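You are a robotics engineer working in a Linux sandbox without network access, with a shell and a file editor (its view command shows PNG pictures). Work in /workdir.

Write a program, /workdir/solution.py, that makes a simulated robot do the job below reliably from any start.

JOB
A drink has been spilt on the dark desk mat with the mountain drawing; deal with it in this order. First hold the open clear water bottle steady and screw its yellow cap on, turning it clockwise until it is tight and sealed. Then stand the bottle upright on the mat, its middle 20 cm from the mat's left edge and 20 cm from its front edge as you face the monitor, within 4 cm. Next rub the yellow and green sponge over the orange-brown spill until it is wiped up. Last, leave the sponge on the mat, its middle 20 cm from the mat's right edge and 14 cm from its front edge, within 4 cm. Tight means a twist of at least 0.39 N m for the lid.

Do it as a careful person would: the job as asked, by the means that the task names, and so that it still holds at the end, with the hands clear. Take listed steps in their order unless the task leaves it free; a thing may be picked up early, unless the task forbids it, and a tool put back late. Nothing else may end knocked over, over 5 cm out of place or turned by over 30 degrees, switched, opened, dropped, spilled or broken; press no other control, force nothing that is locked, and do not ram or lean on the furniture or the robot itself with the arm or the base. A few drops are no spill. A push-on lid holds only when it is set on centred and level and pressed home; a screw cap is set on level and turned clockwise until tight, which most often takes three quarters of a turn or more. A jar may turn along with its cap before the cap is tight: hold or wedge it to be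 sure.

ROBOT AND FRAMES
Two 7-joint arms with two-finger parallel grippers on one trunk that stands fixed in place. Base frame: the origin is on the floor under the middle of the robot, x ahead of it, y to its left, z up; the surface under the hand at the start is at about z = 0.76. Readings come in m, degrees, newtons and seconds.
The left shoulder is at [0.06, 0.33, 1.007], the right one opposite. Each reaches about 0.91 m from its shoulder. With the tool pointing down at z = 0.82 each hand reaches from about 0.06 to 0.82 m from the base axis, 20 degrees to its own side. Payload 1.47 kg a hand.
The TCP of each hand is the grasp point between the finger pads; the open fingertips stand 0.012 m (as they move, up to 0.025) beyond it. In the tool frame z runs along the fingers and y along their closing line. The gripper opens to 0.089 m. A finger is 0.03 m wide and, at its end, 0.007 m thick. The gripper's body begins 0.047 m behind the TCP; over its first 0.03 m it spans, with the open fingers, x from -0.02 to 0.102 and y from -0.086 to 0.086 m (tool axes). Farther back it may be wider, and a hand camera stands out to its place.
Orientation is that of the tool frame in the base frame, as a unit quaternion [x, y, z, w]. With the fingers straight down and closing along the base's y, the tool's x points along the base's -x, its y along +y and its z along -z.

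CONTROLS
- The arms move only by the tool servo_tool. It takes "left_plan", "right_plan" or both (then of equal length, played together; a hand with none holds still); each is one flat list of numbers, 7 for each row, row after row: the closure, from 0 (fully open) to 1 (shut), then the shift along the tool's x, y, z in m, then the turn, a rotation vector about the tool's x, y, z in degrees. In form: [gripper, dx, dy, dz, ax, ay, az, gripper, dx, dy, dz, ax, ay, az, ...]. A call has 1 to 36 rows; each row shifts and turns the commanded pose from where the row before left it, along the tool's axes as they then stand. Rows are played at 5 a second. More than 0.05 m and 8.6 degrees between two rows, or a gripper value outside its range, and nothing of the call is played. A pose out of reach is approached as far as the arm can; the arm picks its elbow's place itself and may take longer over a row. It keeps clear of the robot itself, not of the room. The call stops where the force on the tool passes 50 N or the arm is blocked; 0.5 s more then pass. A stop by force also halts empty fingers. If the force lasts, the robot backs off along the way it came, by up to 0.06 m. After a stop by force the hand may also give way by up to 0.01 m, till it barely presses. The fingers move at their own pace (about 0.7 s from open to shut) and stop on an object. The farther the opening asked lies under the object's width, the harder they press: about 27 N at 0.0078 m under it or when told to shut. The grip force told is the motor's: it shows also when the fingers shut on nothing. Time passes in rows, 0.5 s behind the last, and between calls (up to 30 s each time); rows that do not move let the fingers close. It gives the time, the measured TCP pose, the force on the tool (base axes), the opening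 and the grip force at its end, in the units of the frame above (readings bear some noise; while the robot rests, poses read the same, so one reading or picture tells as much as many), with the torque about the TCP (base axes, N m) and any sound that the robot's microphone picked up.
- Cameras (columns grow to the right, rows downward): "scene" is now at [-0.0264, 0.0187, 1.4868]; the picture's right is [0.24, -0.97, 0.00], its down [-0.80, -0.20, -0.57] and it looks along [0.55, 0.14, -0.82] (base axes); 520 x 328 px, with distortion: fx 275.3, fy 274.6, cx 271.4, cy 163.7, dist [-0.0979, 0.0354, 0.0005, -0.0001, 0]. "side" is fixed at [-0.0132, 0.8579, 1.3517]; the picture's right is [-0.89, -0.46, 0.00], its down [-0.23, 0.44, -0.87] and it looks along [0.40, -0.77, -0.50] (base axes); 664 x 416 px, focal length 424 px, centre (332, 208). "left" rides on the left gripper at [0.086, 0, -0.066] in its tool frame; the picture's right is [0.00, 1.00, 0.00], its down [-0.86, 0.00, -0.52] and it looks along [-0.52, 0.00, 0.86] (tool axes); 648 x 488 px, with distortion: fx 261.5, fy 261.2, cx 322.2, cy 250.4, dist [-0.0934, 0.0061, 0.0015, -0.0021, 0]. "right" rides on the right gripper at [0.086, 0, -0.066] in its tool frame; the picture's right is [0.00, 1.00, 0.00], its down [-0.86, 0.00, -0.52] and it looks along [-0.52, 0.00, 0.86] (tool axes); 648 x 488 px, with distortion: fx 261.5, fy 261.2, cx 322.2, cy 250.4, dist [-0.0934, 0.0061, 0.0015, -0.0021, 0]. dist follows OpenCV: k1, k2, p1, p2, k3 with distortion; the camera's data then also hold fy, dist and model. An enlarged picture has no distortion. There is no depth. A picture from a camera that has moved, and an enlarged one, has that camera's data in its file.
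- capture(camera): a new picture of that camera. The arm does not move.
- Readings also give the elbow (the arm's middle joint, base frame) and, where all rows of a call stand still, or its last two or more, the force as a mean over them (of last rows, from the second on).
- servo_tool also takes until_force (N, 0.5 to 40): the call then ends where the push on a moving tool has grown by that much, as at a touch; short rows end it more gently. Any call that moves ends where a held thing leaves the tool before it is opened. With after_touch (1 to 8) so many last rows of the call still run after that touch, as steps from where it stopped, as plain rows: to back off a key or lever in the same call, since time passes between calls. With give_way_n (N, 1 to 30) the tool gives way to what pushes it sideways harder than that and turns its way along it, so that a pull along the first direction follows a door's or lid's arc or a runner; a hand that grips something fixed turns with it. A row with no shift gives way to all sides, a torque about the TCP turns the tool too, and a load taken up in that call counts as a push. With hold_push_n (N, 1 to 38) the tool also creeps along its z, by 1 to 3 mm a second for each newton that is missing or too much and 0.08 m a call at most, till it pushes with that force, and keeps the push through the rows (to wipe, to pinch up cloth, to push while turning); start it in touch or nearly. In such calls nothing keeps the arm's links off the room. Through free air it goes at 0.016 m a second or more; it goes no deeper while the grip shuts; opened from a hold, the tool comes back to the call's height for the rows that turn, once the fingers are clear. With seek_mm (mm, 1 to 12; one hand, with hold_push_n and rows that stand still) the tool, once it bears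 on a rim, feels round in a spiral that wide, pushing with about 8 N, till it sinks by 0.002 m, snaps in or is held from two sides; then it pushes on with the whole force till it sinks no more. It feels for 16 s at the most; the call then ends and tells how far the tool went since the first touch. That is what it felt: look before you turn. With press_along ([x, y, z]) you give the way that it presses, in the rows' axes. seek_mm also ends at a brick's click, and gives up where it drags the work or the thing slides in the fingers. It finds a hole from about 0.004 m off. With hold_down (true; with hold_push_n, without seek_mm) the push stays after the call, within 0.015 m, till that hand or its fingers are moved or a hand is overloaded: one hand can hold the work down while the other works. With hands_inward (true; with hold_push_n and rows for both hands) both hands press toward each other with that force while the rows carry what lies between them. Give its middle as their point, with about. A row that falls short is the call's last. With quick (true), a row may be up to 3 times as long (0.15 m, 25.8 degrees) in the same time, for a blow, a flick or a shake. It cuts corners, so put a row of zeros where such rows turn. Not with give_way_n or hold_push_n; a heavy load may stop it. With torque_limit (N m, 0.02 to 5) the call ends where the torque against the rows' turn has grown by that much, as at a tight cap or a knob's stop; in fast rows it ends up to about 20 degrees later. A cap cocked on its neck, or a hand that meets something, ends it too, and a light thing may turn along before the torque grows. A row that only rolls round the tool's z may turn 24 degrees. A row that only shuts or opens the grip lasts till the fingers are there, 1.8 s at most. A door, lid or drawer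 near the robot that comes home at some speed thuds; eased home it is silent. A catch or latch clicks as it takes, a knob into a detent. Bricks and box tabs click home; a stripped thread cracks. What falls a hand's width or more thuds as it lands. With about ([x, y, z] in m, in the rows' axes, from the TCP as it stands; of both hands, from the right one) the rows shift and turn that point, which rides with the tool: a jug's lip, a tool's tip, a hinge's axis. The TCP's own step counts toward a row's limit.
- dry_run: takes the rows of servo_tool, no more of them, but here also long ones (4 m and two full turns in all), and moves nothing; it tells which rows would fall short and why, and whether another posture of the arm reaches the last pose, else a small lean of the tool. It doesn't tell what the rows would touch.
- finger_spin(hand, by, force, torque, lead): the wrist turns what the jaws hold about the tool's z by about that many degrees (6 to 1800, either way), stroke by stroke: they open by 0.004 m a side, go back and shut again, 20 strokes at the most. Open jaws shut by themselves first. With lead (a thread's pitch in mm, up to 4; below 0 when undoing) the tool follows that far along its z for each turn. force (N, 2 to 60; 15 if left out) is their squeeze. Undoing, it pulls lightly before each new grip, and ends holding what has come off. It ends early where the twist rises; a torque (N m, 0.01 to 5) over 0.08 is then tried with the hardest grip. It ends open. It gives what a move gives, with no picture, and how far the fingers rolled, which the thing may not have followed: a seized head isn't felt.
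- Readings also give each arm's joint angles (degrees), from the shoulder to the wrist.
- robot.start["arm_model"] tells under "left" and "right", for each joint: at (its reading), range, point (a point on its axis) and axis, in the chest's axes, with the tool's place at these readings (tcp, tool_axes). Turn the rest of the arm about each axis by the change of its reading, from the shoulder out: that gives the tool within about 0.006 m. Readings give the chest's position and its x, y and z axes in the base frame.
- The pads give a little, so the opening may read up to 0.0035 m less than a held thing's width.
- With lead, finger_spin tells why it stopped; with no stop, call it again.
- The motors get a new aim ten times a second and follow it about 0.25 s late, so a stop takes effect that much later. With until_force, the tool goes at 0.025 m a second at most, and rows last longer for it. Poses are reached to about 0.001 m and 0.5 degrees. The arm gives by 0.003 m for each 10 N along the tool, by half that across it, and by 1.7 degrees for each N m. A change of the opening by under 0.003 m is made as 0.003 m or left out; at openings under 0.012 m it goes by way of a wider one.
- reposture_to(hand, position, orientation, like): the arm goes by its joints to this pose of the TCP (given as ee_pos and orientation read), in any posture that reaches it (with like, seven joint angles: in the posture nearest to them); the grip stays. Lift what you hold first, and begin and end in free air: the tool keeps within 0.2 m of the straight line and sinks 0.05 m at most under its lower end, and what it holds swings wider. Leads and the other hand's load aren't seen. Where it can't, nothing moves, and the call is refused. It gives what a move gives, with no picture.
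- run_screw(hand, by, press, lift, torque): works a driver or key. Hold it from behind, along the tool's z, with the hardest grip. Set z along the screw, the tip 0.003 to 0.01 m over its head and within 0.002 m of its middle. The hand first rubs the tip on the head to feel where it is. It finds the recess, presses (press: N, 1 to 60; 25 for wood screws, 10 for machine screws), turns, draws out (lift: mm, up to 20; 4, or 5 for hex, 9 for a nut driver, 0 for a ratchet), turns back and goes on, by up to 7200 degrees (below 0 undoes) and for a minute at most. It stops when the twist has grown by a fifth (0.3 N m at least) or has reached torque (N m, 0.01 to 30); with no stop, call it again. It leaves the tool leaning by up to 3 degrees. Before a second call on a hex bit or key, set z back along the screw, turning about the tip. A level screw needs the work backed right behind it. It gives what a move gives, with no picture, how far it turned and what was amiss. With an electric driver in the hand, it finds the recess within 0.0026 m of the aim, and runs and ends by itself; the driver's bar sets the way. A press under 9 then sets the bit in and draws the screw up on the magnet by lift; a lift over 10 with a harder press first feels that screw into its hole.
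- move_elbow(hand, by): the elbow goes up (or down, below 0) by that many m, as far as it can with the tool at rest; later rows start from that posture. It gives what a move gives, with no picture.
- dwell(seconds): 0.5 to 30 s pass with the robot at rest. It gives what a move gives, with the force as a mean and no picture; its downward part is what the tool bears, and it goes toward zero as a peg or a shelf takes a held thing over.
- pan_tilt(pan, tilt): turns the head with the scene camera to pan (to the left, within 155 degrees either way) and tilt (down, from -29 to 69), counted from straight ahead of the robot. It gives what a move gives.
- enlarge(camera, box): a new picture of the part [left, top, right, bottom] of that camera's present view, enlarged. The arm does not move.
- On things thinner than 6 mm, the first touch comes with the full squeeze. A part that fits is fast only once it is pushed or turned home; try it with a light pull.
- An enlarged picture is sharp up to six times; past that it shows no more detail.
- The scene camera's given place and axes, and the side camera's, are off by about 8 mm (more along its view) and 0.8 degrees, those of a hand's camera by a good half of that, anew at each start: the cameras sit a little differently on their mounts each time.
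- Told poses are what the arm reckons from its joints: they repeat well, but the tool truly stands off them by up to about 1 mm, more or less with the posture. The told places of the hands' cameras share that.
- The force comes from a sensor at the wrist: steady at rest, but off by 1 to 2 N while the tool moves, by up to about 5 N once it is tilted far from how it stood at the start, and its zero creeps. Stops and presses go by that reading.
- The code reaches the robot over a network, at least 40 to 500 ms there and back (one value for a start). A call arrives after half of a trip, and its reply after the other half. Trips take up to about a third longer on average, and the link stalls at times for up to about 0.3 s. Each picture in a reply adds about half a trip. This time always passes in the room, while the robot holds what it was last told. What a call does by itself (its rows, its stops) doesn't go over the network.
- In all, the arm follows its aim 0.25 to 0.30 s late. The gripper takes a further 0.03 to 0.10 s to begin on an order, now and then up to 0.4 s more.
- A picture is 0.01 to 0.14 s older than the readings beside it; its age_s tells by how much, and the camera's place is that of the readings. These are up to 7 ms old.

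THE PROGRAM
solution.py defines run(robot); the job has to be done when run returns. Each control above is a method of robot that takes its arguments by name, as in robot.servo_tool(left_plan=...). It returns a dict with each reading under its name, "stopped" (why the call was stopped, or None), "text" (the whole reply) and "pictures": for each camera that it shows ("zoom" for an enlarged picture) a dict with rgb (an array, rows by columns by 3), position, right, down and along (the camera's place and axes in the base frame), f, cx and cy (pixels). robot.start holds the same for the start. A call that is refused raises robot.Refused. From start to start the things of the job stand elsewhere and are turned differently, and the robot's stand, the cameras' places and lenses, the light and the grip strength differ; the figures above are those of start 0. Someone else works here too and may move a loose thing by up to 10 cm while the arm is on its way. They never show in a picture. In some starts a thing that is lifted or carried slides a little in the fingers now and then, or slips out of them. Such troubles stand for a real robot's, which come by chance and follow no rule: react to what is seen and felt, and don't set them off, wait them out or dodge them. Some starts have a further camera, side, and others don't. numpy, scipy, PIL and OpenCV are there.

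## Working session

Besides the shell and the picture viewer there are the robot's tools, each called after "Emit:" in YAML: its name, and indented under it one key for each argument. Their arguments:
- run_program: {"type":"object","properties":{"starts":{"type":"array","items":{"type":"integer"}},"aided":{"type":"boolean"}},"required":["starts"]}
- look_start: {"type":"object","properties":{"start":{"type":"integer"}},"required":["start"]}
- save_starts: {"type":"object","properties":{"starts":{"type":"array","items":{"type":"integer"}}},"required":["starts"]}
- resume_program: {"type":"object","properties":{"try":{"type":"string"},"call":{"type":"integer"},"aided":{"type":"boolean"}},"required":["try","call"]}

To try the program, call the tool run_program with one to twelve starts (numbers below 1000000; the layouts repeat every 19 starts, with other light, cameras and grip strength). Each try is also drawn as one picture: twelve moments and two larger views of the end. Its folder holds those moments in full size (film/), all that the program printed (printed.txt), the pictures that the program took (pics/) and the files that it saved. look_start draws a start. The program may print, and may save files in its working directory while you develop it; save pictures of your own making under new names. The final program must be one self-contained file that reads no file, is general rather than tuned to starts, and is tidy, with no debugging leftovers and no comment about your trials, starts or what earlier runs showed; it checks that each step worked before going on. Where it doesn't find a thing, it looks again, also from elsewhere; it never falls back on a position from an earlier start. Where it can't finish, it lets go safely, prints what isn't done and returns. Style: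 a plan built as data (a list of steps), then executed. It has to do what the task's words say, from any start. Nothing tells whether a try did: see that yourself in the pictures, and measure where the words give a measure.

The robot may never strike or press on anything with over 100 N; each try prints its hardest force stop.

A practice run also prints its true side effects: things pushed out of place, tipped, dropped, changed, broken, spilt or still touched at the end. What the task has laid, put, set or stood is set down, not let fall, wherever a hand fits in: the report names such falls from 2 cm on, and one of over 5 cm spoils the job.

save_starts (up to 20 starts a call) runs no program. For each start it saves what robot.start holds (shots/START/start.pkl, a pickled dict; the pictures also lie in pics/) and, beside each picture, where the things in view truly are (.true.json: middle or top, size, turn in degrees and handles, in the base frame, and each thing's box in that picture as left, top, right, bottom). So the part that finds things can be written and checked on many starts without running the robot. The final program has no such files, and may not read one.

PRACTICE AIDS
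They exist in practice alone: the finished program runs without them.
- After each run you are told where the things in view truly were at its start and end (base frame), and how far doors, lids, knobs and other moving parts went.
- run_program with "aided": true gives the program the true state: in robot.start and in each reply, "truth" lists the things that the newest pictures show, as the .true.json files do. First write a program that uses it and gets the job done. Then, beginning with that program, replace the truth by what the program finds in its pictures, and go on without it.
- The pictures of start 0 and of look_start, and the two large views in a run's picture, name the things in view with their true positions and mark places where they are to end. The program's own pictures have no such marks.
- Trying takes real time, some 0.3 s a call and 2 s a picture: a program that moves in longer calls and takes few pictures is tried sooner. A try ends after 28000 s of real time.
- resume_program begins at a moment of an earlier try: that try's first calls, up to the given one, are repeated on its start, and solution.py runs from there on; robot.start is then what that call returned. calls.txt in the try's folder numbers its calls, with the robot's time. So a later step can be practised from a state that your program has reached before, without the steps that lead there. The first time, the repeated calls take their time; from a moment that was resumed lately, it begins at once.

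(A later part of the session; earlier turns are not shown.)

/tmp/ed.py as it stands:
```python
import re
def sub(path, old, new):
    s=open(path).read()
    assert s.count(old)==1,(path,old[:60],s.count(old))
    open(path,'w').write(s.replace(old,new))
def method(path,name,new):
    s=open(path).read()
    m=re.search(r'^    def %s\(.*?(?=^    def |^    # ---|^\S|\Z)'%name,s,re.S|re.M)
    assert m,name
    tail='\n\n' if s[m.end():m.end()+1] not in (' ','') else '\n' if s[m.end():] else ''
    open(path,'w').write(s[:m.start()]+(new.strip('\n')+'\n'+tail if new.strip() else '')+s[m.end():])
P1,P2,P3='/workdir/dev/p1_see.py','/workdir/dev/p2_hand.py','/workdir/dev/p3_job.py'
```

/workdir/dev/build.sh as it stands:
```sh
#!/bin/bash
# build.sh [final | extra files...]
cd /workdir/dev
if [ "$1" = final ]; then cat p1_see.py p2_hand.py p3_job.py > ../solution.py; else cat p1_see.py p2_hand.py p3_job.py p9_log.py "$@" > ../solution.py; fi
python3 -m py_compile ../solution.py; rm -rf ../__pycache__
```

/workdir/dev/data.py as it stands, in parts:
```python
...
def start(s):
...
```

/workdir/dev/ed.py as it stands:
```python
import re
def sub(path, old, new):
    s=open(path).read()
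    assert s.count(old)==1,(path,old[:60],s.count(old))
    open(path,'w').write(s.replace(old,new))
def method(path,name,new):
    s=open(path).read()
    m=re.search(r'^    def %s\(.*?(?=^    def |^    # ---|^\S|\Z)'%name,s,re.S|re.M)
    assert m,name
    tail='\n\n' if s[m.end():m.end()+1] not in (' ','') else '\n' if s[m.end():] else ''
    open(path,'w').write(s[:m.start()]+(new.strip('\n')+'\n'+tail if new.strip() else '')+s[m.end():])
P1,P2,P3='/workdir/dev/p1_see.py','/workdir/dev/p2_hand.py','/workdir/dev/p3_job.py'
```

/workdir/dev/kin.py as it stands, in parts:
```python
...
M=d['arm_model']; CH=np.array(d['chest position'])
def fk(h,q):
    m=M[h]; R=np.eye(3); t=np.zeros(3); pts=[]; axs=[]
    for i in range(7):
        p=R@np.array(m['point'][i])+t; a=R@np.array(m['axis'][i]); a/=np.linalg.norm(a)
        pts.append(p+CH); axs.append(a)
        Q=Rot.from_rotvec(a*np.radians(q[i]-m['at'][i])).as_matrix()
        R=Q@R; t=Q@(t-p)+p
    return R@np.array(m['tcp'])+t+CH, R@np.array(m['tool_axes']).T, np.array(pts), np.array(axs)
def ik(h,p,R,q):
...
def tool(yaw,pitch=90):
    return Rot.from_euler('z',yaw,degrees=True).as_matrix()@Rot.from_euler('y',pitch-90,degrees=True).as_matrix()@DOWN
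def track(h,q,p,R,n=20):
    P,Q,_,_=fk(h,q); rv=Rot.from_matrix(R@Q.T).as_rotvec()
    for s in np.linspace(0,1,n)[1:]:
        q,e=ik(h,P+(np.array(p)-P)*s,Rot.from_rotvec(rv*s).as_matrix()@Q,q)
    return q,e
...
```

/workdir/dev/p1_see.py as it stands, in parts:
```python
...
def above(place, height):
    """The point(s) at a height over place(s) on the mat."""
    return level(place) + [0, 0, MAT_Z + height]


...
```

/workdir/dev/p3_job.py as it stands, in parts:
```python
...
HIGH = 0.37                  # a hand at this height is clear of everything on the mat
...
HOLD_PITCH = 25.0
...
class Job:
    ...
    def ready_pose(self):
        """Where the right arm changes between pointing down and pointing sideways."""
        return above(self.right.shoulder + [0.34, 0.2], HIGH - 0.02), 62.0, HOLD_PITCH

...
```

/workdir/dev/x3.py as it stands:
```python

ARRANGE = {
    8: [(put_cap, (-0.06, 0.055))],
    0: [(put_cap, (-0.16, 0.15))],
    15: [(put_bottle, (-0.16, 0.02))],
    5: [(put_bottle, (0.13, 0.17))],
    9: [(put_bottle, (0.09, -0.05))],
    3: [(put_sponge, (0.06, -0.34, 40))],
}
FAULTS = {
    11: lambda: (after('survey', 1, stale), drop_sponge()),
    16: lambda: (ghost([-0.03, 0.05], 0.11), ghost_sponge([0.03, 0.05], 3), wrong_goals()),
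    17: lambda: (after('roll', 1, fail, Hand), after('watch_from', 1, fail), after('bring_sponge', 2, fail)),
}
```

```bash
cd /workdir/dev; cat kin.py; ls ../runs | tail -30
```

```text
import pickle,numpy as np
from scipy.spatial.transform import Rotation as Rot
d=pickle.load(open('/workdir/shots/0/start.pkl','rb'))
M=d['arm_model']; CH=np.array(d['chest position'])
def fk(h,q):
    m=M[h]; R=np.eye(3); t=np.zeros(3); pts=[]; axs=[]
    for i in range(7):
        p=R@np.array(m['point'][i])+t; a=R@np.array(m['axis'][i]); a/=np.linalg.norm(a)
        pts.append(p+CH); axs.append(a)
        Q=Rot.from_rotvec(a*np.radians(q[i]-m['at'][i])).as_matrix()
        R=Q@R; t=Q@(t-p)+p
    return R@np.array(m['tcp'])+t+CH, R@np.array(m['tool_axes']).T, np.array(pts), np.array(axs)
def ik(h,p,R,q):
    q=np.array(q,float); rg=np.array(M[h]['range'])
    for it in range(100):
        P,Q,pts,axs=fk(h,q)
        e=np.r_[p-P,Rot.from_matrix(R@Q.T).as_rotvec()*0.3]
        if np.linalg.norm(e)<1e-5: break
        J=np.vstack([np.cross(axs,P-pts).T,axs.T*0.3])
        dq=J.T@np.linalg.solve(J@J.T+1e-4*np.eye(6),e)
        dq=np.degrees(dq); dq*=min(1,10/np.abs(dq).max())
        q=np.clip(q+dq,rg[:,0],rg[:,1])
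    return q,np.linalg.norm(e)
DOWN=np.diag([-1.,1,-1])
def tool(yaw,pitch=90):
    return Rot.from_euler('z',yaw,degrees=True).as_matrix()@Rot.from_euler('y',pitch-90,degrees=True).as_matrix()@DOWN
def track(h,q,p,R,n=20):
    P,Q,_,_=fk(h,q); rv=Rot.from_matrix(R@Q.T).as_rotvec()
    for s in np.linspace(0,1,n)[1:]:
        q,e=ik(h,P+(np.array(p)-P)*s,Rot.from_rotvec(rv*s).as_matrix()@Q,q)
    return q,e
if __name__=='__main__':
    np.set_printoptions(precision=3,suppress=True,linewidth=200)
    for b in [(0.305,0.114),(0.406,0.071),(0.456,0.03),(0.583,0.101),(0.433,0.185),(0.31,-0.01),(0.51,0.3),(0.41,0.3)]:
        for pitch in (20,30):
            yaw=np.degrees(np.arctan2(b[1]+0.33,b[0]-0.06))
            R=tool(yaw,pitch); u=np.array([np.cos(np.radians(yaw)),np.sin(np.radians(yaw)),0])
            q=M['right']['at']
            for back in (0.1,0):
                q,e=track('right',q,np.array([*b,0.87])-back*u,R)
                pts=fk('right',q)[2]
                print(b,pitch,back,round(yaw),q.round(0),round(e,4),'elbow',pts[3],'wrist',pts[5])
010_start60
010_start61
010_start64
010_start66
010_start67
010_start72
011_start67
012_start67
013_start67
014_start100
014_start101
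014_start102
014_start103
014_start104
014_start105
014_start112
014_start113
014_start114
014_start115
014_start116
014_start117
015_start0
015_start11
015_start15
015_start16
015_start17
015_start3
015_start5
015_start8
015_start9
```

```bash
cd /workdir/dev; grep -h "repos" ../runs/014_start100/log.txt | cut -c1-200; cat > /tmp/k.py <<'E'
import sys; sys.path.insert(0,'/workdir/dev')
from kin import *
np.set_printoptions(precision=3,suppress=True,linewidth=200)
print(np.array(M['right']['range']).T)
for (x,y,yaw) in [(0.40,-0.13,62),(0.42,-0.24,50),(0.42,-0.24,55),(0.40,-0.22,62)]:
    q0,e=ik('right',np.array([x,y,0.763+0.35]),tool(yaw,25),[10,0,10,130,110,40,30])
    print((x,y,yaw),q0.round(0),round(e,4),'elbow',fk('right',q0)[2][3],'wrist',fk('right',q0)[2][5])
    for b in [(0.305,0.114),(0.456,0.03),(0.583,0.101),(0.43,-0.08),(0.41,0.3)]:
        yw=np.degrees(np.arctan2(b[1]+0.33,b[0]-0.06))+25; u=np.array([np.cos(np.radians(yw)),np.sin(np.radians(yw)),0])
        q,e=track('right',q0,np.array([*b,0.944])-0.14*u,tool(yw,25))
        q2,e2=track('right',q,np.array([*b,0.874]),tool(yw,25))
        print('    ',b,q.round(0),round(e,4),q2.round(0),round(e2,4))
E
python3 /tmp/k.py
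```

```text
    #2 repos  L t=2.9 p=[0.3603,0.2309,1.1631] F=[-0.1,0.1,0.4] Tz=0.01 w=0.0887/0.0 q=[19,-28,-1,111,0,97,-135]
    #4 repos  R t=5.8 p=[0.36,-0.2298,1.1625] F=[0.2,0.3,-0.3] Tz=0.0 w=0.0887/0.0 q=[19,-28,0,111,0,97,-134]
    #14 repos  L t=10.7 p=[0.3601,0.2297,1.1632] F=[0.1,0.2,-0.1] Tz=0.01 w=0.0887/0.1 q=[20,-28,-1,111,0,97,-135]
  #15 repos  R t=15.7 p=[0.3998,-0.1299,1.1132] F=[-0.3,1.1,-1.3] Tz=-0.18 w=0.0887/0.0 q=[-21,-51,21,153,84,69,85]
    #103 repos  L t=163.8 p=[0.3604,0.2303,1.1627] F=[0.3,-0.6,0.2] Tz=0.0 w=0.0503/0.0 q=[20,-28,-1,111,0,97,-134]
    #104 repos  R t=168.6 p=[0.3703,-0.18,1.1029] F=[-0.1,-0.1,-0.2] Tz=-0.02 w=0.0887/0.1 q=[26,-25,0,119,0,87,-124]
    #142 repos  R t=248.6 p=[0.3602,-0.2298,1.163] F=[-0.1,0.1,-0.7] Tz=-0.01 w=0.0887/0.0 q=[20,-28,-1,111,0,97,-135]
[[-175. -116. -175.   -3. -175.  -95. -175.]
 [ 175.  118.  175.  181.  175.  178.  175.]]
(0.4, -0.13, 62) [  7. -47.   4. 154.  74.  50.  88.] 0.0 elbow [-0.117 -0.348  1.246] wrist [ 0.228 -0.291  1.219]
     (0.305, 0.114) [ 21. -30.  11. 166.  99.  53.  50.] 0.0 [ 28.   6.  24. 144. 130.  40.  24.] 0.0
     (0.456, 0.03) [ 12. -23.   5. 160. 102.  47.  47.] 0.0 [ 20.  10.  14. 138. 130.  39.  25.] 0.0
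     (0.583, 0.101) [ 13.   4.  11. 134. 110.  38.  44.] 0.0 [ 22.  31.  14. 107. 122.  28.  34.] 0.0
     (0.43, -0.08) [  4. -46.  -9. 176.  82.  49.  58.] 0.0 [ 17.  -5.   5. 156. 128.  44.  25.] 0.0
     (0.41, 0.3) [ 23.  12.  26. 125. 109.  33.  45.] 0.0 [ 37.  40.  26.  95. 115.  20.  35.] 0.0
(0.42, -0.24, 50) [ -3. -50.  -5. 155.  66.  53.  89.] 0.0 elbow [-0.13  -0.323  1.236] wrist [ 0.218 -0.362  1.218]
     (0.305, 0.114) [ 21. -30.  11. 166.  99.  53.  50.] 0.0 [ 28.   6.  24. 144. 130.  40.  24.] 0.0
     (0.456, 0.03) [ 13. -23.   4. 160. 102.  47.  47.] 0.0 [ 20.  10.  13. 138. 130.  39.  25.] 0.0
     (0.583, 0.101) [ 14.   4.  11. 134. 110.  38.  44.] 0.0 [ 23.  31.  13. 107. 122.  28.  34.] 0.0
     (0.43, -0.08) [  4. -46.  -9. 176.  82.  49.  58.] 0.0 [ 17.  -5.   5. 156. 128.  44.  25.] 0.0
     (0.41, 0.3) [ 22.  12.  27. 125. 109.  33.  45.] 0.0 [ 37.  40.  26.  95. 115.  19.  35.] 0.0
(0.42, -0.24, 55) [ -4. -46.  -7. 153.  65.  59.  85.] 0.0 elbow [-0.115 -0.323  1.248] wrist [ 0.231 -0.377  1.223]
     (0.305, 0.114) [ 19. -30.  12. 166. 100.  53.  50.] 0.0 [ 26.   6.  26. 144. 130.  40.  24.] 0.0
     (0.456, 0.03) [ 12. -23.   5. 161. 103.  47.  47.] 0.0 [ 19.  10.  15. 138. 130.  39.  25.] 0.0
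     (0.583, 0.101) [ 13.   4.  11. 134. 110.  38.  44.] 0.0 [ 23.  31.  14. 107. 122.  28.  34.] 0.0
     (0.43, -0.08) [  2. -46.  -7. 176.  83.  50.  57.] 0.0 [ 15.  -5.   8. 156. 128.  44.  25.] 0.0
     (0.41, 0.3) [ 22.  12.  27. 125. 109.  33.  45.] 0.0 [ 37.  40.  26.  95. 115.  19.  35.] 0.0
(0.4, -0.22, 62) [ -3. -46.  -8. 152.  64.  65.  83.] 0.0 elbow [-0.116 -0.327  1.247] wrist [ 0.23  -0.379  1.225]
     (0.305, 0.114) [ 18. -30.  13. 166. 100.  54.  50.] 0.0 [ 25.   6.  27. 144. 130.  40.  24.] 0.0
     (0.456, 0.03) [ 11. -23.   6. 161. 103.  48.  47.] 0.0 [ 18.  10.  16. 138. 130.  39.  25.] 0.0
     (0.583, 0.101) [ 13.   4.  11. 134. 110.  38.  44.] 0.0 [ 22.  31.  14. 107. 122.  28.  34.] 0.0
     (0.43, -0.08) [  1. -46.  -6. 176.  83.  51.  57.] 0.0 [ 13.  -5.   9. 156. 128.  44.  25.] 0.0
     (0.41, 0.3) [ 22.  12.  27. 125. 109.  33.  44.] 0.0 [ 36.  40.  26.  95. 115.  19.  35.] 0.0
```

```bash
cd /workdir/dev; python3 - <<'E'
exec(open('ed.py').read())
sub(P3,"above(self.right.shoulder + [0.34, 0.2], HIGH - 0.02), 62.0, HOLD_PITCH","above(self.right.shoulder + [0.36, 0.09], HIGH - 0.02), 50.0, HOLD_PITCH")
sub('x3.py',"    3: [(put_sponge, (0.06, -0.34, 40))],\n","    3: [(put_sponge, (0.06, -0.34, 40))],\n    1: [(put_cap, (0.04, 0.165))],\n    18: [(put_bottle, (0.0, 0.25))],\n    7: [(put_sponge, (0.06, 0.04, 20))],\n")
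E
./build.sh x2.py x3.py; python3 - <<'E'
import sys; sys.path.insert(0,'/workdir/dev')
from data import *
import numpy as np
for s in range(19):
    d,T=start(s); m=np.array(T['mat'][:2])
    print(s, m.round(3), 'b',(np.array(T['water bottle']['centre'][:2])-m).round(3),'s',(np.array(T['sponge']['centre'][:2])-m).round(3))
E
```

```text
0 [0.41  0.045] b [0.094 0.111] s [ 0.083 -0.039]
1 [ 0.41  -0.055] b [0.098 0.126] s [-0.062 -0.179]
2 [0.51  0.045] b [-0.105  0.071] s [ 0.088 -0.12 ]
3 [0.41  0.045] b [0.023 0.14 ] s [ 0.019 -0.275]
4 [ 0.51  -0.005] b [-0.104  0.076] s [-0.134 -0.213]
5 [ 0.51  -0.005] b [0.073 0.106] s [-0.147 -0.17 ]
6 [ 0.51  -0.005] b [0.02  0.107] s [ 0.038 -0.213]
7 [ 0.46  -0.005] b [0.014 0.151] s [-0.057 -0.168]
8 [ 0.46  -0.005] b [0.096 0.076] s [-0.09  -0.243]
9 [ 0.46  -0.005] b [0.094 0.047] s [-0.167 -0.088]
10 [ 0.46  -0.005] b [0.098 0.122] s [ 0.094 -0.095]
11 [ 0.51  -0.005] b [0.072 0.088] s [-0.157 -0.225]
12 [ 0.51  -0.005] b [0.025 0.081] s [-0.142 -0.195]
13 [ 0.46  -0.005] b [-0.021  0.064] s [-0.049 -0.282]
14 [ 0.41  -0.055] b [0.046 0.085] s [-0.046 -0.258]
15 [0.41  0.045] b [-0.105  0.069] s [ 0.066 -0.131]
16 [ 0.41  -0.005] b [0.089 0.059] s [-0.032 -0.176]
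17 [ 0.41  -0.005] b [0.055 0.051] s [-0.116 -0.245]
18 [ 0.46  -0.005] b [0.01  0.163] s [-0.025 -0.18 ]
```

Emit:
run_program:
  starts: [8,0,15,5,9,3,11,16,17,1,18,7]
  aided: true

```text
start 8: the program ran to its end; ended at 409 s after 217 calls; force stops 0; side effects: none; picture: runs/016_start8/film.png
truly, at the start (base frame, m): water bottle middle [0.556, 0.071, 0.87], turned -112.0 degrees; desk mat top [0.42, 0.01, 0.763], turned -90.0 degrees; sponge middle [0.37, -0.248, 0.779]; headphone level knob middle [0.634, -0.216, 0.942], turned to 0.0 degrees (shut 0.0, open 270.0); computer power button middle [0.639, -0.335, 0.979], slid to -0.0 (shut 0.0, open 0.002); lid middle [0.4, 0.15, 0.77], turned -90.0 degrees; monitor screen middle [0.739, 0.08, 1.184], turned to -0.0 degrees (shut 0.0, open 14.0); amplifier volume knob middle [0.641, 0.282, 0.902], turned to 0.0 degrees (shut 0.0, open 270.0); amplifier valve middle [0.72, 0.246, 0.966], turned -90.0 degrees; headphone amplifier middle [0.72, -0.187, 0.94], turned -90.0 degrees; desk mat middle [0.46, -0.005, 0.762], turned -90.0 degrees; watch puck middle [0.595, -0.276, 0.793], turned to 0.0 degrees (shut 0.0, open 88.0); audio converter middle [0.721, -0.183, 0.897], turned -90.0 degrees; portable drive middle [0.732, 0.178, 0.895], turned -90.0 degrees
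truly, at the end (base frame, m): water bottle middle [0.464, 0.247, 0.87], turned -96.0 degrees; desk mat top [0.42, 0.01, 0.763], turned -90.0 degrees; sponge middle [0.402, -0.254, 0.779]; lid middle [0.464, 0.247, 0.973], turned 36.0 degrees; headphone level knob middle [0.634, -0.216, 0.942], turned to 0.0 degrees (shut 0.0, open 270.0); headphone gain switch middle [0.635, -0.187, 0.94], turned to -0.0 degrees (shut 0.0, open 34.0); headphone amplifier power switch middle [0.635, -0.167, 0.94], turned to -0.0 degrees (shut 0.0, open 34.0); input button middle [0.641, -0.216, 0.898], slid to -0.0 (shut 0.0, open 0.002); amplifier volume knob middle [0.641, 0.282, 0.902], turned to 0.0 degrees (shut 0.0, open 270.0); amplifier gain switch middle [0.643, 0.328, 0.899], turned to -0.0 degrees (shut 0.0, open 34.0); amplifier power switch middle [0.643, 0.35, 0.899], turned to -0.0 degrees (shut 0.0, open 34.0); monitor screen middle [0.739, 0.08, 1.184], turned to -0.0 degrees (shut 0.0, open 14.0); amplifier valve middle [0.72, 0.246, 0.966], turned -90.0 degrees; headphone amplifier middle [0.72, -0.187, 0.94], turned -90.0 degrees; watch puck middle [0.595, -0.276, 0.793], turned to 0.0 degrees (shut 0.0, open 88.0); audio converter middle [0.721, -0.183, 0.897], turned -90.0 degrees
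truly, parts that move: headphone level knob turns from 0 (shut) to 270 (open) degrees: 0 at the start, 0 to 0 on the way, 0 at the end; computer power button slides from 0 (shut) to 2 (open) mm: -0 at the start, -0 to -0 on the way, -0 at the end; monitor screen turns from 0 (shut) to 14 (open) degrees: -0 at the start, -0 to -0 on the way, -0 at the end; amplifier volume knob turns from 0 (shut) to 270 (open) degrees: 0 at the start, 0 to 0 on the way, 0 at the end; watch puck turns from 0 (shut) to 88 (open) degrees: 0 at the start, 0 to 0 on the way, 0 at the end; amplifier gain switch turns from 0 (shut) to 34 (open) degrees: -0 at the start, -0 to -0 on the way, -0 at the end; amplifier power switch turns from 0 (shut) to 34 (open) degrees: -0 at the start, -0 to -0 on the way, -0 at the end; headphone gain switch turns from 0 (shut) to 34 (open) degrees: -0 at the start, -0 to -0 on the way, -0 at the end
Done: check that all has stayed in place.

start 0: the program ran to its end; ended at 372 s after 212 calls; force stops 0; side effects: none; picture: runs/016_start0/film.png
truly, at the start (base frame, m): water bottle middle [0.504, 0.156, 0.87], turned -102.0 degrees; desk mat top [0.37, 0.06, 0.763], turned -90.0 degrees; sponge middle [0.493, 0.006, 0.779]; headphone level knob middle [0.584, -0.166, 0.942], turned to 0.0 degrees (shut 0.0, open 270.0); headphone amplifier middle [0.67, -0.137, 0.94], turned -90.0 degrees; monitor screen middle [0.689, 0.13, 1.184], turned to -0.0 degrees (shut 0.0, open 14.0); audio converter middle [0.671, -0.133, 0.897], turned -90.0 degrees; desk mat middle [0.411, 0.045, 0.762], turned -90.0 degrees; remote control middle [0.628, -0.004, 0.826], turned -90.0 degrees; watch puck middle [0.545, -0.226, 0.793],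 turned to 0.0 degrees (shut 0.0, open 88.0); amplifier volume knob middle [0.591, 0.332, 0.902], turned to 0.0 degrees (shut 0.0, open 270.0); organiser tray middle [0.647, 0.004, 0.825], turned -90.0 degrees; amplifier valve middle [0.67, 0.296, 0.966], turned -90.0 degrees; lid middle [0.35, 0.2, 0.77], turned -90.0 degrees; game controller middle [0.695, 0.108, 0.918], turned -84.0 degrees; monitor turntable middle [0.747, 0.122, 1.011], turned to 0.0 degrees (shut 0.0, open 6.0)
truly, at the end (base frame, m): water bottle middle [0.422, 0.294, 0.87], turned -84.0 degrees; desk mat top [0.37, 0.06, 0.763], turned -90.0 degrees; sponge middle [0.355, -0.203, 0.779]; lid middle [0.422, 0.294, 0.973], turned 39.0 degrees; headphone level knob middle [0.584, -0.166, 0.942], turned to 0.0 degrees (shut 0.0, open 270.0); headphone gain switch middle [0.585, -0.137, 0.94], turned to -0.0 degrees (shut 0.0, open 34.0); headphone amplifier power switch middle [0.585, -0.117, 0.94], turned to -0.0 degrees (shut 0.0, open 34.0); monitor screen middle [0.689, 0.13, 1.184], turned to -0.0 degrees (shut 0.0, open 14.0); input button middle [0.591, -0.166, 0.898], slid to -0.0 (shut 0.0, open 0.002); amplifier volume knob middle [0.591, 0.332, 0.902], turned to 0.0 degrees (shut 0.0, open 270.0); amplifier valve middle [0.67, 0.296, 0.966], turned -90.0 degrees; headphone amplifier middle [0.67, -0.137, 0.94], turned -90.0 degrees; mini computer middle [0.686, -0.347, 0.961], turned -91.0 degrees; watch puck middle [0.545, -0.226, 0.793], turned to 0.0 degrees (shut 0.0, open 88.0); portable drive middle [0.682, 0.228, 0.895], turned -90.0 degrees; audio converter middle [0.671, -0.133, 0.897], turned -90.0 degrees
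truly, parts that move: headphone level knob turns from 0 (shut) to 270 (open) degrees: 0 at the start, 0 to 0 on the way, 0 at the end; monitor screen turns from 0 (shut) to 14 (open) degrees: -0 at the start, -0 to -0 on the way, -0 at the end; watch puck turns from 0 (shut) to 88 (open) degrees: 0 at the start, 0 to 0 on the way, 0 at the end; amplifier volume knob turns from 0 (shut) to 270 (open) degrees: 0 at the start, 0 to 0 on the way, 0 at the end; monitor turntable turns from 0 (shut) to 6 (open) degrees: 0 at the start, 0 to 0 on the way, 0 at the end; computer power button slides from 0 (shut) to 2 (open) mm: -0 at the start, -0 to -0 on the way, -0 at the end; headphone gain switch turns from 0 (shut) to 34 (open) degrees: -0 at the start, -0 to -0 on the way, -0 at the end; headphone amplifier power switch turns from 0 (shut) to 34 (open) degrees: -0 at the start, -0 to -0 on the way, -0 at the end
Done: check that all has stayed in place.

start 15: the program ran to its end; ended at 806 s after 497 calls; force stops 0; side effects: sponge was laid on the spill, not wiped over it; picture: runs/016_start15/film.png
truly, at the start (base frame, m): water bottle middle [0.305, 0.114, 0.87], turned -172.0 degrees; desk mat top [0.37, 0.06, 0.763], turned -90.0 degrees; sponge middle [0.477, -0.086, 0.779]; headphone level knob middle [0.584, -0.166, 0.942], turned to 0.0 degrees (shut 0.0, open 270.0); monitor screen middle [0.689, 0.13, 1.184], turned to -0.0 degrees (shut 0.0, open 14.0); amplifier volume knob middle [0.591, 0.332, 0.902], turned to 0.0 degrees (shut 0.0, open 270.0); computer power button middle [0.589, -0.285, 0.979], slid to -0.0 (shut 0.0, open 0.002); monitor power button middle [0.691, -0.196, 1.046], slid to -0.0 (shut 0.0,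 open 0.002); input button middle [0.591, -0.166, 0.898], slid to -0.0 (shut 0.0, open 0.002); amplifier valve middle [0.67, 0.296, 0.966], turned -90.0 degrees; headphone amplifier middle [0.67, -0.137, 0.94], turned -90.0 degrees; audio converter middle [0.671, -0.133, 0.897], turned -90.0 degrees; lid middle [0.35, 0.2, 0.77], turned -90.0 degrees; valve amplifier middle [0.677, 0.358, 0.906], turned -90.0 degrees; portable drive middle [0.682, 0.228, 0.895], turned -90.0 degrees; remote control middle [0.628, 0.244, 0.826], turned -90.0 degrees
truly, at the end (base frame, m): water bottle middle [0.423, 0.293, 0.87], turned -171.0 degrees; desk mat top [0.37, 0.06, 0.763], turned -90.0 degrees; sponge middle [0.493, -0.068, 0.779]; headphone level knob middle [0.584, -0.166, 0.942], turned to 0.0 degrees (shut 0.0, open 270.0); input button middle [0.591, -0.166, 0.898], slid to -0.0 (shut 0.0, open 0.002); headphone amplifier middle [0.67, -0.137, 0.94], turned -90.0 degrees; lid middle [0.423, 0.293, 0.973], turned -26.0 degrees; audio converter middle [0.671, -0.133, 0.897], turned -90.0 degrees; monitor power button middle [0.691, -0.196, 1.046], slid to -0.0 (shut 0.0, open 0.002); remote control middle [0.628, -0.004, 0.826], turned -90.0 degrees; computer power button middle [0.589, -0.285, 0.979], slid to -0.0 (shut 0.0, open 0.002); organiser tray middle [0.647, 0.004, 0.825], turned -90.0 degrees; watch puck middle [0.545, -0.226, 0.793], turned to 0.0 degrees (shut 0.0, open 88.0); game controller middle [0.695, 0.108, 0.918], turned -84.0 degrees; desk mat middle [0.41, 0.046, 0.762], turned -90.0 degrees; grey controller pairing button middle [0.729, 0.111, 0.934], slid to -0.0 (shut 0.0, open 0.002)
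truly, parts that move: headphone level knob turns from 0 (shut) to 270 (open) degrees: 0 at the start, 0 to 0 on the way, 0 at the end; monitor screen turns from 0 (shut) to 14 (open) degrees: -0 at the start, -0 to -0 on the way, -0 at the end; amplifier volume knob turns from 0 (shut) to 270 (open) degrees: 0 at the start, 0 to 0 on the way, 0 at the end; computer power button slides from 0 (shut) to 2 (open) mm: -0 at the start, -0 to -0 on the way, -0 at the end; monitor power button slides from 0 (shut) to 2 (open) mm: -0 at the start, -0 to -0 on the way, -0 at the end; input button slides from 0 (shut) to 2 (open) mm: -0 at the start, -0 to -0 on the way, -0 at the end; monitor turntable turns from 0 (shut) to 6 (open) degrees: 0 at the start, 0 to 0 on the way, 0 at the end; watch puck turns from 0 (shut) to 88 (open) degrees: 0 at the start, 0 to 0 on the way, 0 at the end
Could not wipe up the spill: the right hand gets no hold of the sponge.
Could not wipe up the spill: the right hand gets no hold of the sponge.
Could not wipe up the spill: the right hand gets no hold of the sponge.
Not done: wipe up the spill; leave the sponge at its place; check that all has stayed in place.

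start 5: the program ran to its end; ended at 380 s after 211 calls; force stops 0; side effects: none; picture: runs/016_start5/film.png
truly, at the start (base frame, m): water bottle middle [0.583, 0.101, 0.87], turned 96.0 degrees; desk mat top [0.47, 0.01, 0.763], turned -90.0 degrees; sponge middle [0.363, -0.175, 0.779]; headphone level knob middle [0.684, -0.216, 0.942], turned to 0.0 degrees (shut 0.0, open 270.0); lid middle [0.45, 0.15, 0.77], turned -90.0 degrees; computer power button middle [0.689, -0.335, 0.979], slid to -0.0 (shut 0.0, open 0.002); monitor screen middle [0.789, 0.08, 1.184], turned to -0.0 degrees (shut 0.0, open 14.0); amplifier volume knob middle [0.691, 0.282, 0.902], turned to 0.0 degrees (shut 0.0, open 270.0)
truly, at the end (base frame, m): water bottle middle [0.513, 0.242, 0.87], turned 108.0 degrees; desk mat top [0.47, 0.01, 0.763], turned -90.0 degrees; sponge middle [0.449, -0.253, 0.779]; lid middle [0.513, 0.242, 0.973], turned 28.0 degrees; headphone level knob middle [0.684, -0.216, 0.942], turned to 0.0 degrees (shut 0.0, open 270.0); headphone gain switch middle [0.685, -0.187, 0.94], turned to -0.0 degrees (shut 0.0, open 34.0); amplifier volume knob middle [0.691, 0.282, 0.902], turned to 0.0 degrees (shut 0.0, open 270.0); input button middle [0.691, -0.216, 0.898], slid to -0.0 (shut 0.0, open 0.002); amplifier gain switch middle [0.693, 0.328, 0.899], turned to -0.0 degrees (shut 0.0, open 34.0); amplifier power switch middle [0.693, 0.35, 0.899], turned to -0.0 degrees (shut 0.0, open 34.0); monitor power button middle [0.791, -0.246, 1.046], slid to -0.0 (shut 0.0, open 0.002)
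truly, parts that move: headphone level knob turns from 0 (shut) to 270 (open) degrees: 0 at the start, 0 to 0 on the way, 0 at the end; computer power button slides from 0 (shut) to 2 (open) mm: -0 at the start, -0 to -0 on the way, -0 at the end; monitor screen turns from 0 (shut) to 14 (open) degrees: -0 at the start, -0 to -0 on the way, -0 at the end; amplifier volume knob turns from 0 (shut) to 270 (open) degrees: 0 at the start, 0 to 0 on the way, 0 at the end; monitor power button slides from 0 (shut) to 2 (open) mm: -0 at the start, -0 to -0 on the way, -0 at the end; amplifier gain switch turns from 0 (shut) to 34 (open) degrees: -0 at the start, -0 to -0 on the way, -0 at the end; amplifier power switch turns from 0 (shut) to 34 (open) degrees: -0 at the start, -0 to -0 on the way, -0 at the end; headphone gain switch turns from 0 (shut) to 34 (open) degrees: -0 at the start, -0 to -0 on the way, -0 at the end
Done: check that all has stayed in place.

start 9: the program ran to its end; ended at 360 s after 199 calls; force stops 0; side effects: none; picture: runs/016_start9/film.png
truly, at the start (base frame, m): water bottle middle [0.554, 0.042, 0.87], turned -109.0 degrees; desk mat top [0.42, 0.01, 0.763], turned -90.0 degrees; sponge middle [0.293, -0.093, 0.779]; headphone level knob middle [0.634, -0.216, 0.942], turned to 0.0 degrees (shut 0.0, open 270.0); lid middle [0.4, 0.15, 0.77], turned -90.0 degrees; computer power button middle [0.639, -0.335, 0.979], slid to -0.0 (shut 0.0, open 0.002); amplifier volume knob middle [0.641, 0.282, 0.902], turned to 0.0 degrees (shut 0.0, open 270.0); monitor screen middle [0.739, 0.08, 1.184], turned to -0.0 degrees (shut 0.0, open 14.0); headphone amplifier middle [0.72, -0.187, 0.94], turned -90.0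 degrees; desk mat middle [0.46, -0.005, 0.762], turned -90.0 degrees; amplifier valve middle [0.72, 0.246, 0.966], turned -90.0 degrees; watch puck middle [0.595, -0.276, 0.793], turned to 0.0 degrees (shut 0.0, open 88.0); audio converter middle [0.721, -0.183, 0.897], turned -90.0 degrees; remote control middle [0.678, 0.194, 0.826], turned -90.0 degrees; portable drive middle [0.732, 0.178, 0.895], turned -90.0 degrees; remote control middle [0.678, -0.054, 0.826], turned -90.0 degrees
truly, at the end (base frame, m): water bottle middle [0.459, 0.246, 0.87], turned -90.0 degrees; desk mat top [0.42, 0.01, 0.763], turned -90.0 degrees; sponge middle [0.405, -0.252, 0.779]; lid middle [0.459, 0.246, 0.973], turned 26.0 degrees; headphone level knob middle [0.634, -0.216, 0.942], turned to 0.0 degrees (shut 0.0, open 270.0); headphone gain switch middle [0.635, -0.187, 0.94], turned to -0.0 degrees (shut 0.0, open 34.0); headphone amplifier power switch middle [0.635, -0.167, 0.94], turned to -0.0 degrees (shut 0.0, open 34.0); input button middle [0.641, -0.216, 0.898], slid to -0.0 (shut 0.0, open 0.002); amplifier volume knob middle [0.641, 0.282, 0.902], turned to 0.0 degrees (shut 0.0, open 270.0); amplifier gain switch middle [0.643, 0.328, 0.899], turned to -0.0 degrees (shut 0.0, open 34.0); amplifier power switch middle [0.643, 0.35, 0.899], turned to -0.0 degrees (shut 0.0, open 34.0); monitor screen middle [0.739, 0.08, 1.184], turned to -0.0 degrees (shut 0.0, open 14.0); amplifier valve middle [0.72, 0.246, 0.966], turned -90.0 degrees; headphone amplifier middle [0.72, -0.187, 0.94], turned -90.0 degrees; watch puck middle [0.595, -0.276, 0.793], turned to 0.0 degrees (shut 0.0, open 88.0); audio converter middle [0.721, -0.183, 0.897], turned -90.0 degrees
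truly, parts that move: headphone level knob turns from 0 (shut) to 270 (open) degrees: 0 at the start, 0 to 0 on the way, 0 at the end; computer power button slides from 0 (shut) to 2 (open) mm: -0 at the start, -0 to -0 on the way, -0 at the end; amplifier volume knob turns from 0 (shut) to 270 (open) degrees: 0 at the start, 0 to 0 on the way, 0 at the end; monitor screen turns from 0 (shut) to 14 (open) degrees: -0 at the start, -0 to -0 on the way, -0 at the end; watch puck turns from 0 (shut) to 88 (open) degrees: 0 at the start, 0 to 0 on the way, 0 at the end; amplifier gain switch turns from 0 (shut) to 34 (open) degrees: -0 at the start, -0 to -0 on the way, -0 at the end; amplifier power switch turns from 0 (shut) to 34 (open) degrees: -0 at the start, -0 to -0 on the way, -0 at the end; headphone gain switch turns from 0 (shut) to 34 (open) degrees: -0 at the start, -0 to -0 on the way, -0 at the end
Done: check that all has stayed in place.

start 3: the program ran to its end; ended at 320 s after 199 calls; force stops 0; side effects: none; picture: runs/016_start3/film.png
truly, at the start (base frame, m): water bottle middle [0.433, 0.185, 0.87], turned -99.0 degrees; desk mat top [0.37, 0.06, 0.763], turned -90.0 degrees; sponge middle [0.429, -0.23, 0.779]; headphone level knob middle [0.584, -0.166, 0.942], turned to 0.0 degrees (shut 0.0, open 270.0); monitor screen middle [0.689, 0.13, 1.184], turned to -0.0 degrees (shut 0.0, open 14.0); monitor power button middle [0.691, -0.196, 1.046], slid to -0.0 (shut 0.0, open 0.002); lid middle [0.35, 0.2, 0.77], turned -90.0 degrees; amplifier volume knob middle [0.591, 0.332, 0.902], turned to 0.0 degrees (shut 0.0, open 270.0); computer power button middle [0.589, -0.285, 0.979], slid to -0.0 (shut 0.0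, open 0.002); input button middle [0.591, -0.166, 0.898], slid to -0.0 (shut 0.0, open 0.002); amplifier valve middle [0.67, 0.296, 0.966], turned -90.0 degrees; headphone amplifier middle [0.67, -0.137, 0.94], turned -90.0 degrees; desk mat middle [0.411, 0.045, 0.762], turned -90.0 degrees; audio converter middle [0.671, -0.133, 0.897], turned -90.0 degrees; portable drive middle [0.682, 0.228, 0.895], turned -90.0 degrees; remote control middle [0.628, 0.244, 0.826], turned -90.0 degrees
truly, at the end (base frame, m): water bottle middle [0.406, 0.29, 0.87], turned -92.0 degrees; desk mat top [0.37, 0.06, 0.763], turned -90.0 degrees; sponge middle [0.347, -0.205, 0.779]; lid middle [0.406, 0.29, 0.973], turned 27.0 degrees; computer power button middle [0.589, -0.285, 0.979], slid to -0.0 (shut 0.0, open 0.002); headphone level knob middle [0.584, -0.166, 0.942], turned to 0.0 degrees (shut 0.0, open 270.0); headphone gain switch middle [0.585, -0.137, 0.94], turned to -0.0 degrees (shut 0.0, open 34.0); monitor screen middle [0.689, 0.13, 1.184], turned to -0.0 degrees (shut 0.0, open 14.0); monitor power button middle [0.691, -0.196, 1.046], slid to -0.0 (shut 0.0, open 0.002); input button middle [0.591, -0.166, 0.898], slid to -0.0 (shut 0.0, open 0.002); amplifier volume knob middle [0.591, 0.332, 0.902], turned to 0.0 degrees (shut 0.0, open 270.0); amplifier valve middle [0.67, 0.296, 0.966], turned -90.0 degrees; headphone amplifier middle [0.67, -0.137, 0.94], turned -90.0 degrees; mini computer middle [0.686, -0.347, 0.961], turned -91.0 degrees; watch puck middle [0.545, -0.226, 0.793], turned to 0.0 degrees (shut 0.0, open 88.0); portable drive middle [0.682, 0.228, 0.895], turned -90.0 degrees
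truly, parts that move: headphone level knob turns from 0 (shut) to 270 (open) degrees: 0 at the start, 0 to 0 on the way, 0 at the end; monitor screen turns from 0 (shut) to 14 (open) degrees: -0 at the start, -0 to -0 on the way, -0 at the end; monitor power button slides from 0 (shut) to 2 (open) mm: -0 at the start, -0 to -0 on the way, -0 at the end; amplifier volume knob turns from 0 (shut) to 270 (open) degrees: 0 at the start, 0 to 0 on the way, 0 at the end; computer power button slides from 0 (shut) to 2 (open) mm: -0 at the start, -0 to -0 on the way, -0 at the end; input button slides from 0 (shut) to 2 (open) mm: -0 at the start, -0 to -0 on the way, -0 at the end; monitor turntable turns from 0 (shut) to 6 (open) degrees: 0 at the start, 0 to 0 on the way, 0 at the end; watch puck turns from 0 (shut) to 88 (open) degrees: 0 at the start, 0 to 0 on the way, 0 at the end
Done: check that all has stayed in place.

start 11: the program ran to its end; ended at 410 s after 200 calls; force stops 0; side effects: none; picture: runs/016_start11/film.png
truly, at the start (base frame, m): water bottle middle [0.582, 0.083, 0.87], turned 102.0 degrees; desk mat top [0.47, 0.01, 0.763], turned -90.0 degrees; sponge middle [0.353, -0.23, 0.779]; lid middle [0.45, 0.15, 0.77], turned -90.0 degrees; headphone level knob middle [0.684, -0.216, 0.942], turned to 0.0 degrees (shut 0.0, open 270.0); desk mat middle [0.51, -0.005, 0.762], turned -90.0 degrees; computer power button middle [0.689, -0.335, 0.979], slid to -0.0 (shut 0.0, open 0.002); amplifier volume knob middle [0.691, 0.282, 0.902], turned to 0.0 degrees (shut 0.0, open 270.0); monitor screen middle [0.789, 0.08, 1.184], turned to -0.0 degrees (shut 0.0, open 14.0); amplifier valve middle [0.77, 0.246, 0.966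], turned -90.0 degrees
truly, at the end (base frame, m): water bottle middle [0.517, 0.241, 0.87], turned 117.0 degrees; desk mat top [0.47, 0.01, 0.763], turned -90.0 degrees; sponge middle [0.453, -0.256, 0.779]; lid middle [0.517, 0.241, 0.973], turned 27.0 degrees; headphone level knob middle [0.684, -0.216, 0.942], turned to 0.0 degrees (shut 0.0, open 270.0); amplifier volume knob middle [0.691, 0.282, 0.902], turned to 0.0 degrees (shut 0.0, open 270.0); input button middle [0.691, -0.216, 0.898], slid to -0.0 (shut 0.0, open 0.002); amplifier gain switch middle [0.693, 0.328, 0.899], turned to -0.0 degrees (shut 0.0, open 34.0); amplifier power switch middle [0.693, 0.35, 0.899], turned to -0.0 degrees (shut 0.0, open 34.0)
truly, parts that move: headphone level knob turns from 0 (shut) to 270 (open) degrees: 0 at the start, 0 to 0 on the way, 0 at the end; computer power button slides from 0 (shut) to 2 (open) mm: -0 at the start, -0 to -0 on the way, -0 at the end; amplifier volume knob turns from 0 (shut) to 270 (open) degrees: 0 at the start, 0 to 0 on the way, 0 at the end; monitor screen turns from 0 (shut) to 14 (open) degrees: -0 at the start, -0 to -0 on the way, -0 at the end; amplifier gain switch turns from 0 (shut) to 34 (open) degrees: -0 at the start, -0 to -0 on the way, -0 at the end; amplifier power switch turns from 0 (shut) to 34 (open) degrees: -0 at the start, -0 to -0 on the way, -0 at the end; input button slides from 0 (shut) to 2 (open) mm: -0 at the start, -0 to -0 on the way, -0 at the end; watch puck turns from 0 (shut) to 88 (open) degrees: 0 at the start, 0 to 0 on the way, 0 at the end
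Done: check that all has stayed in place.

start 16: the program ran to its end; ended at 416 s after 221 calls; force stops 0; side effects: none; picture: runs/016_start16/film.png
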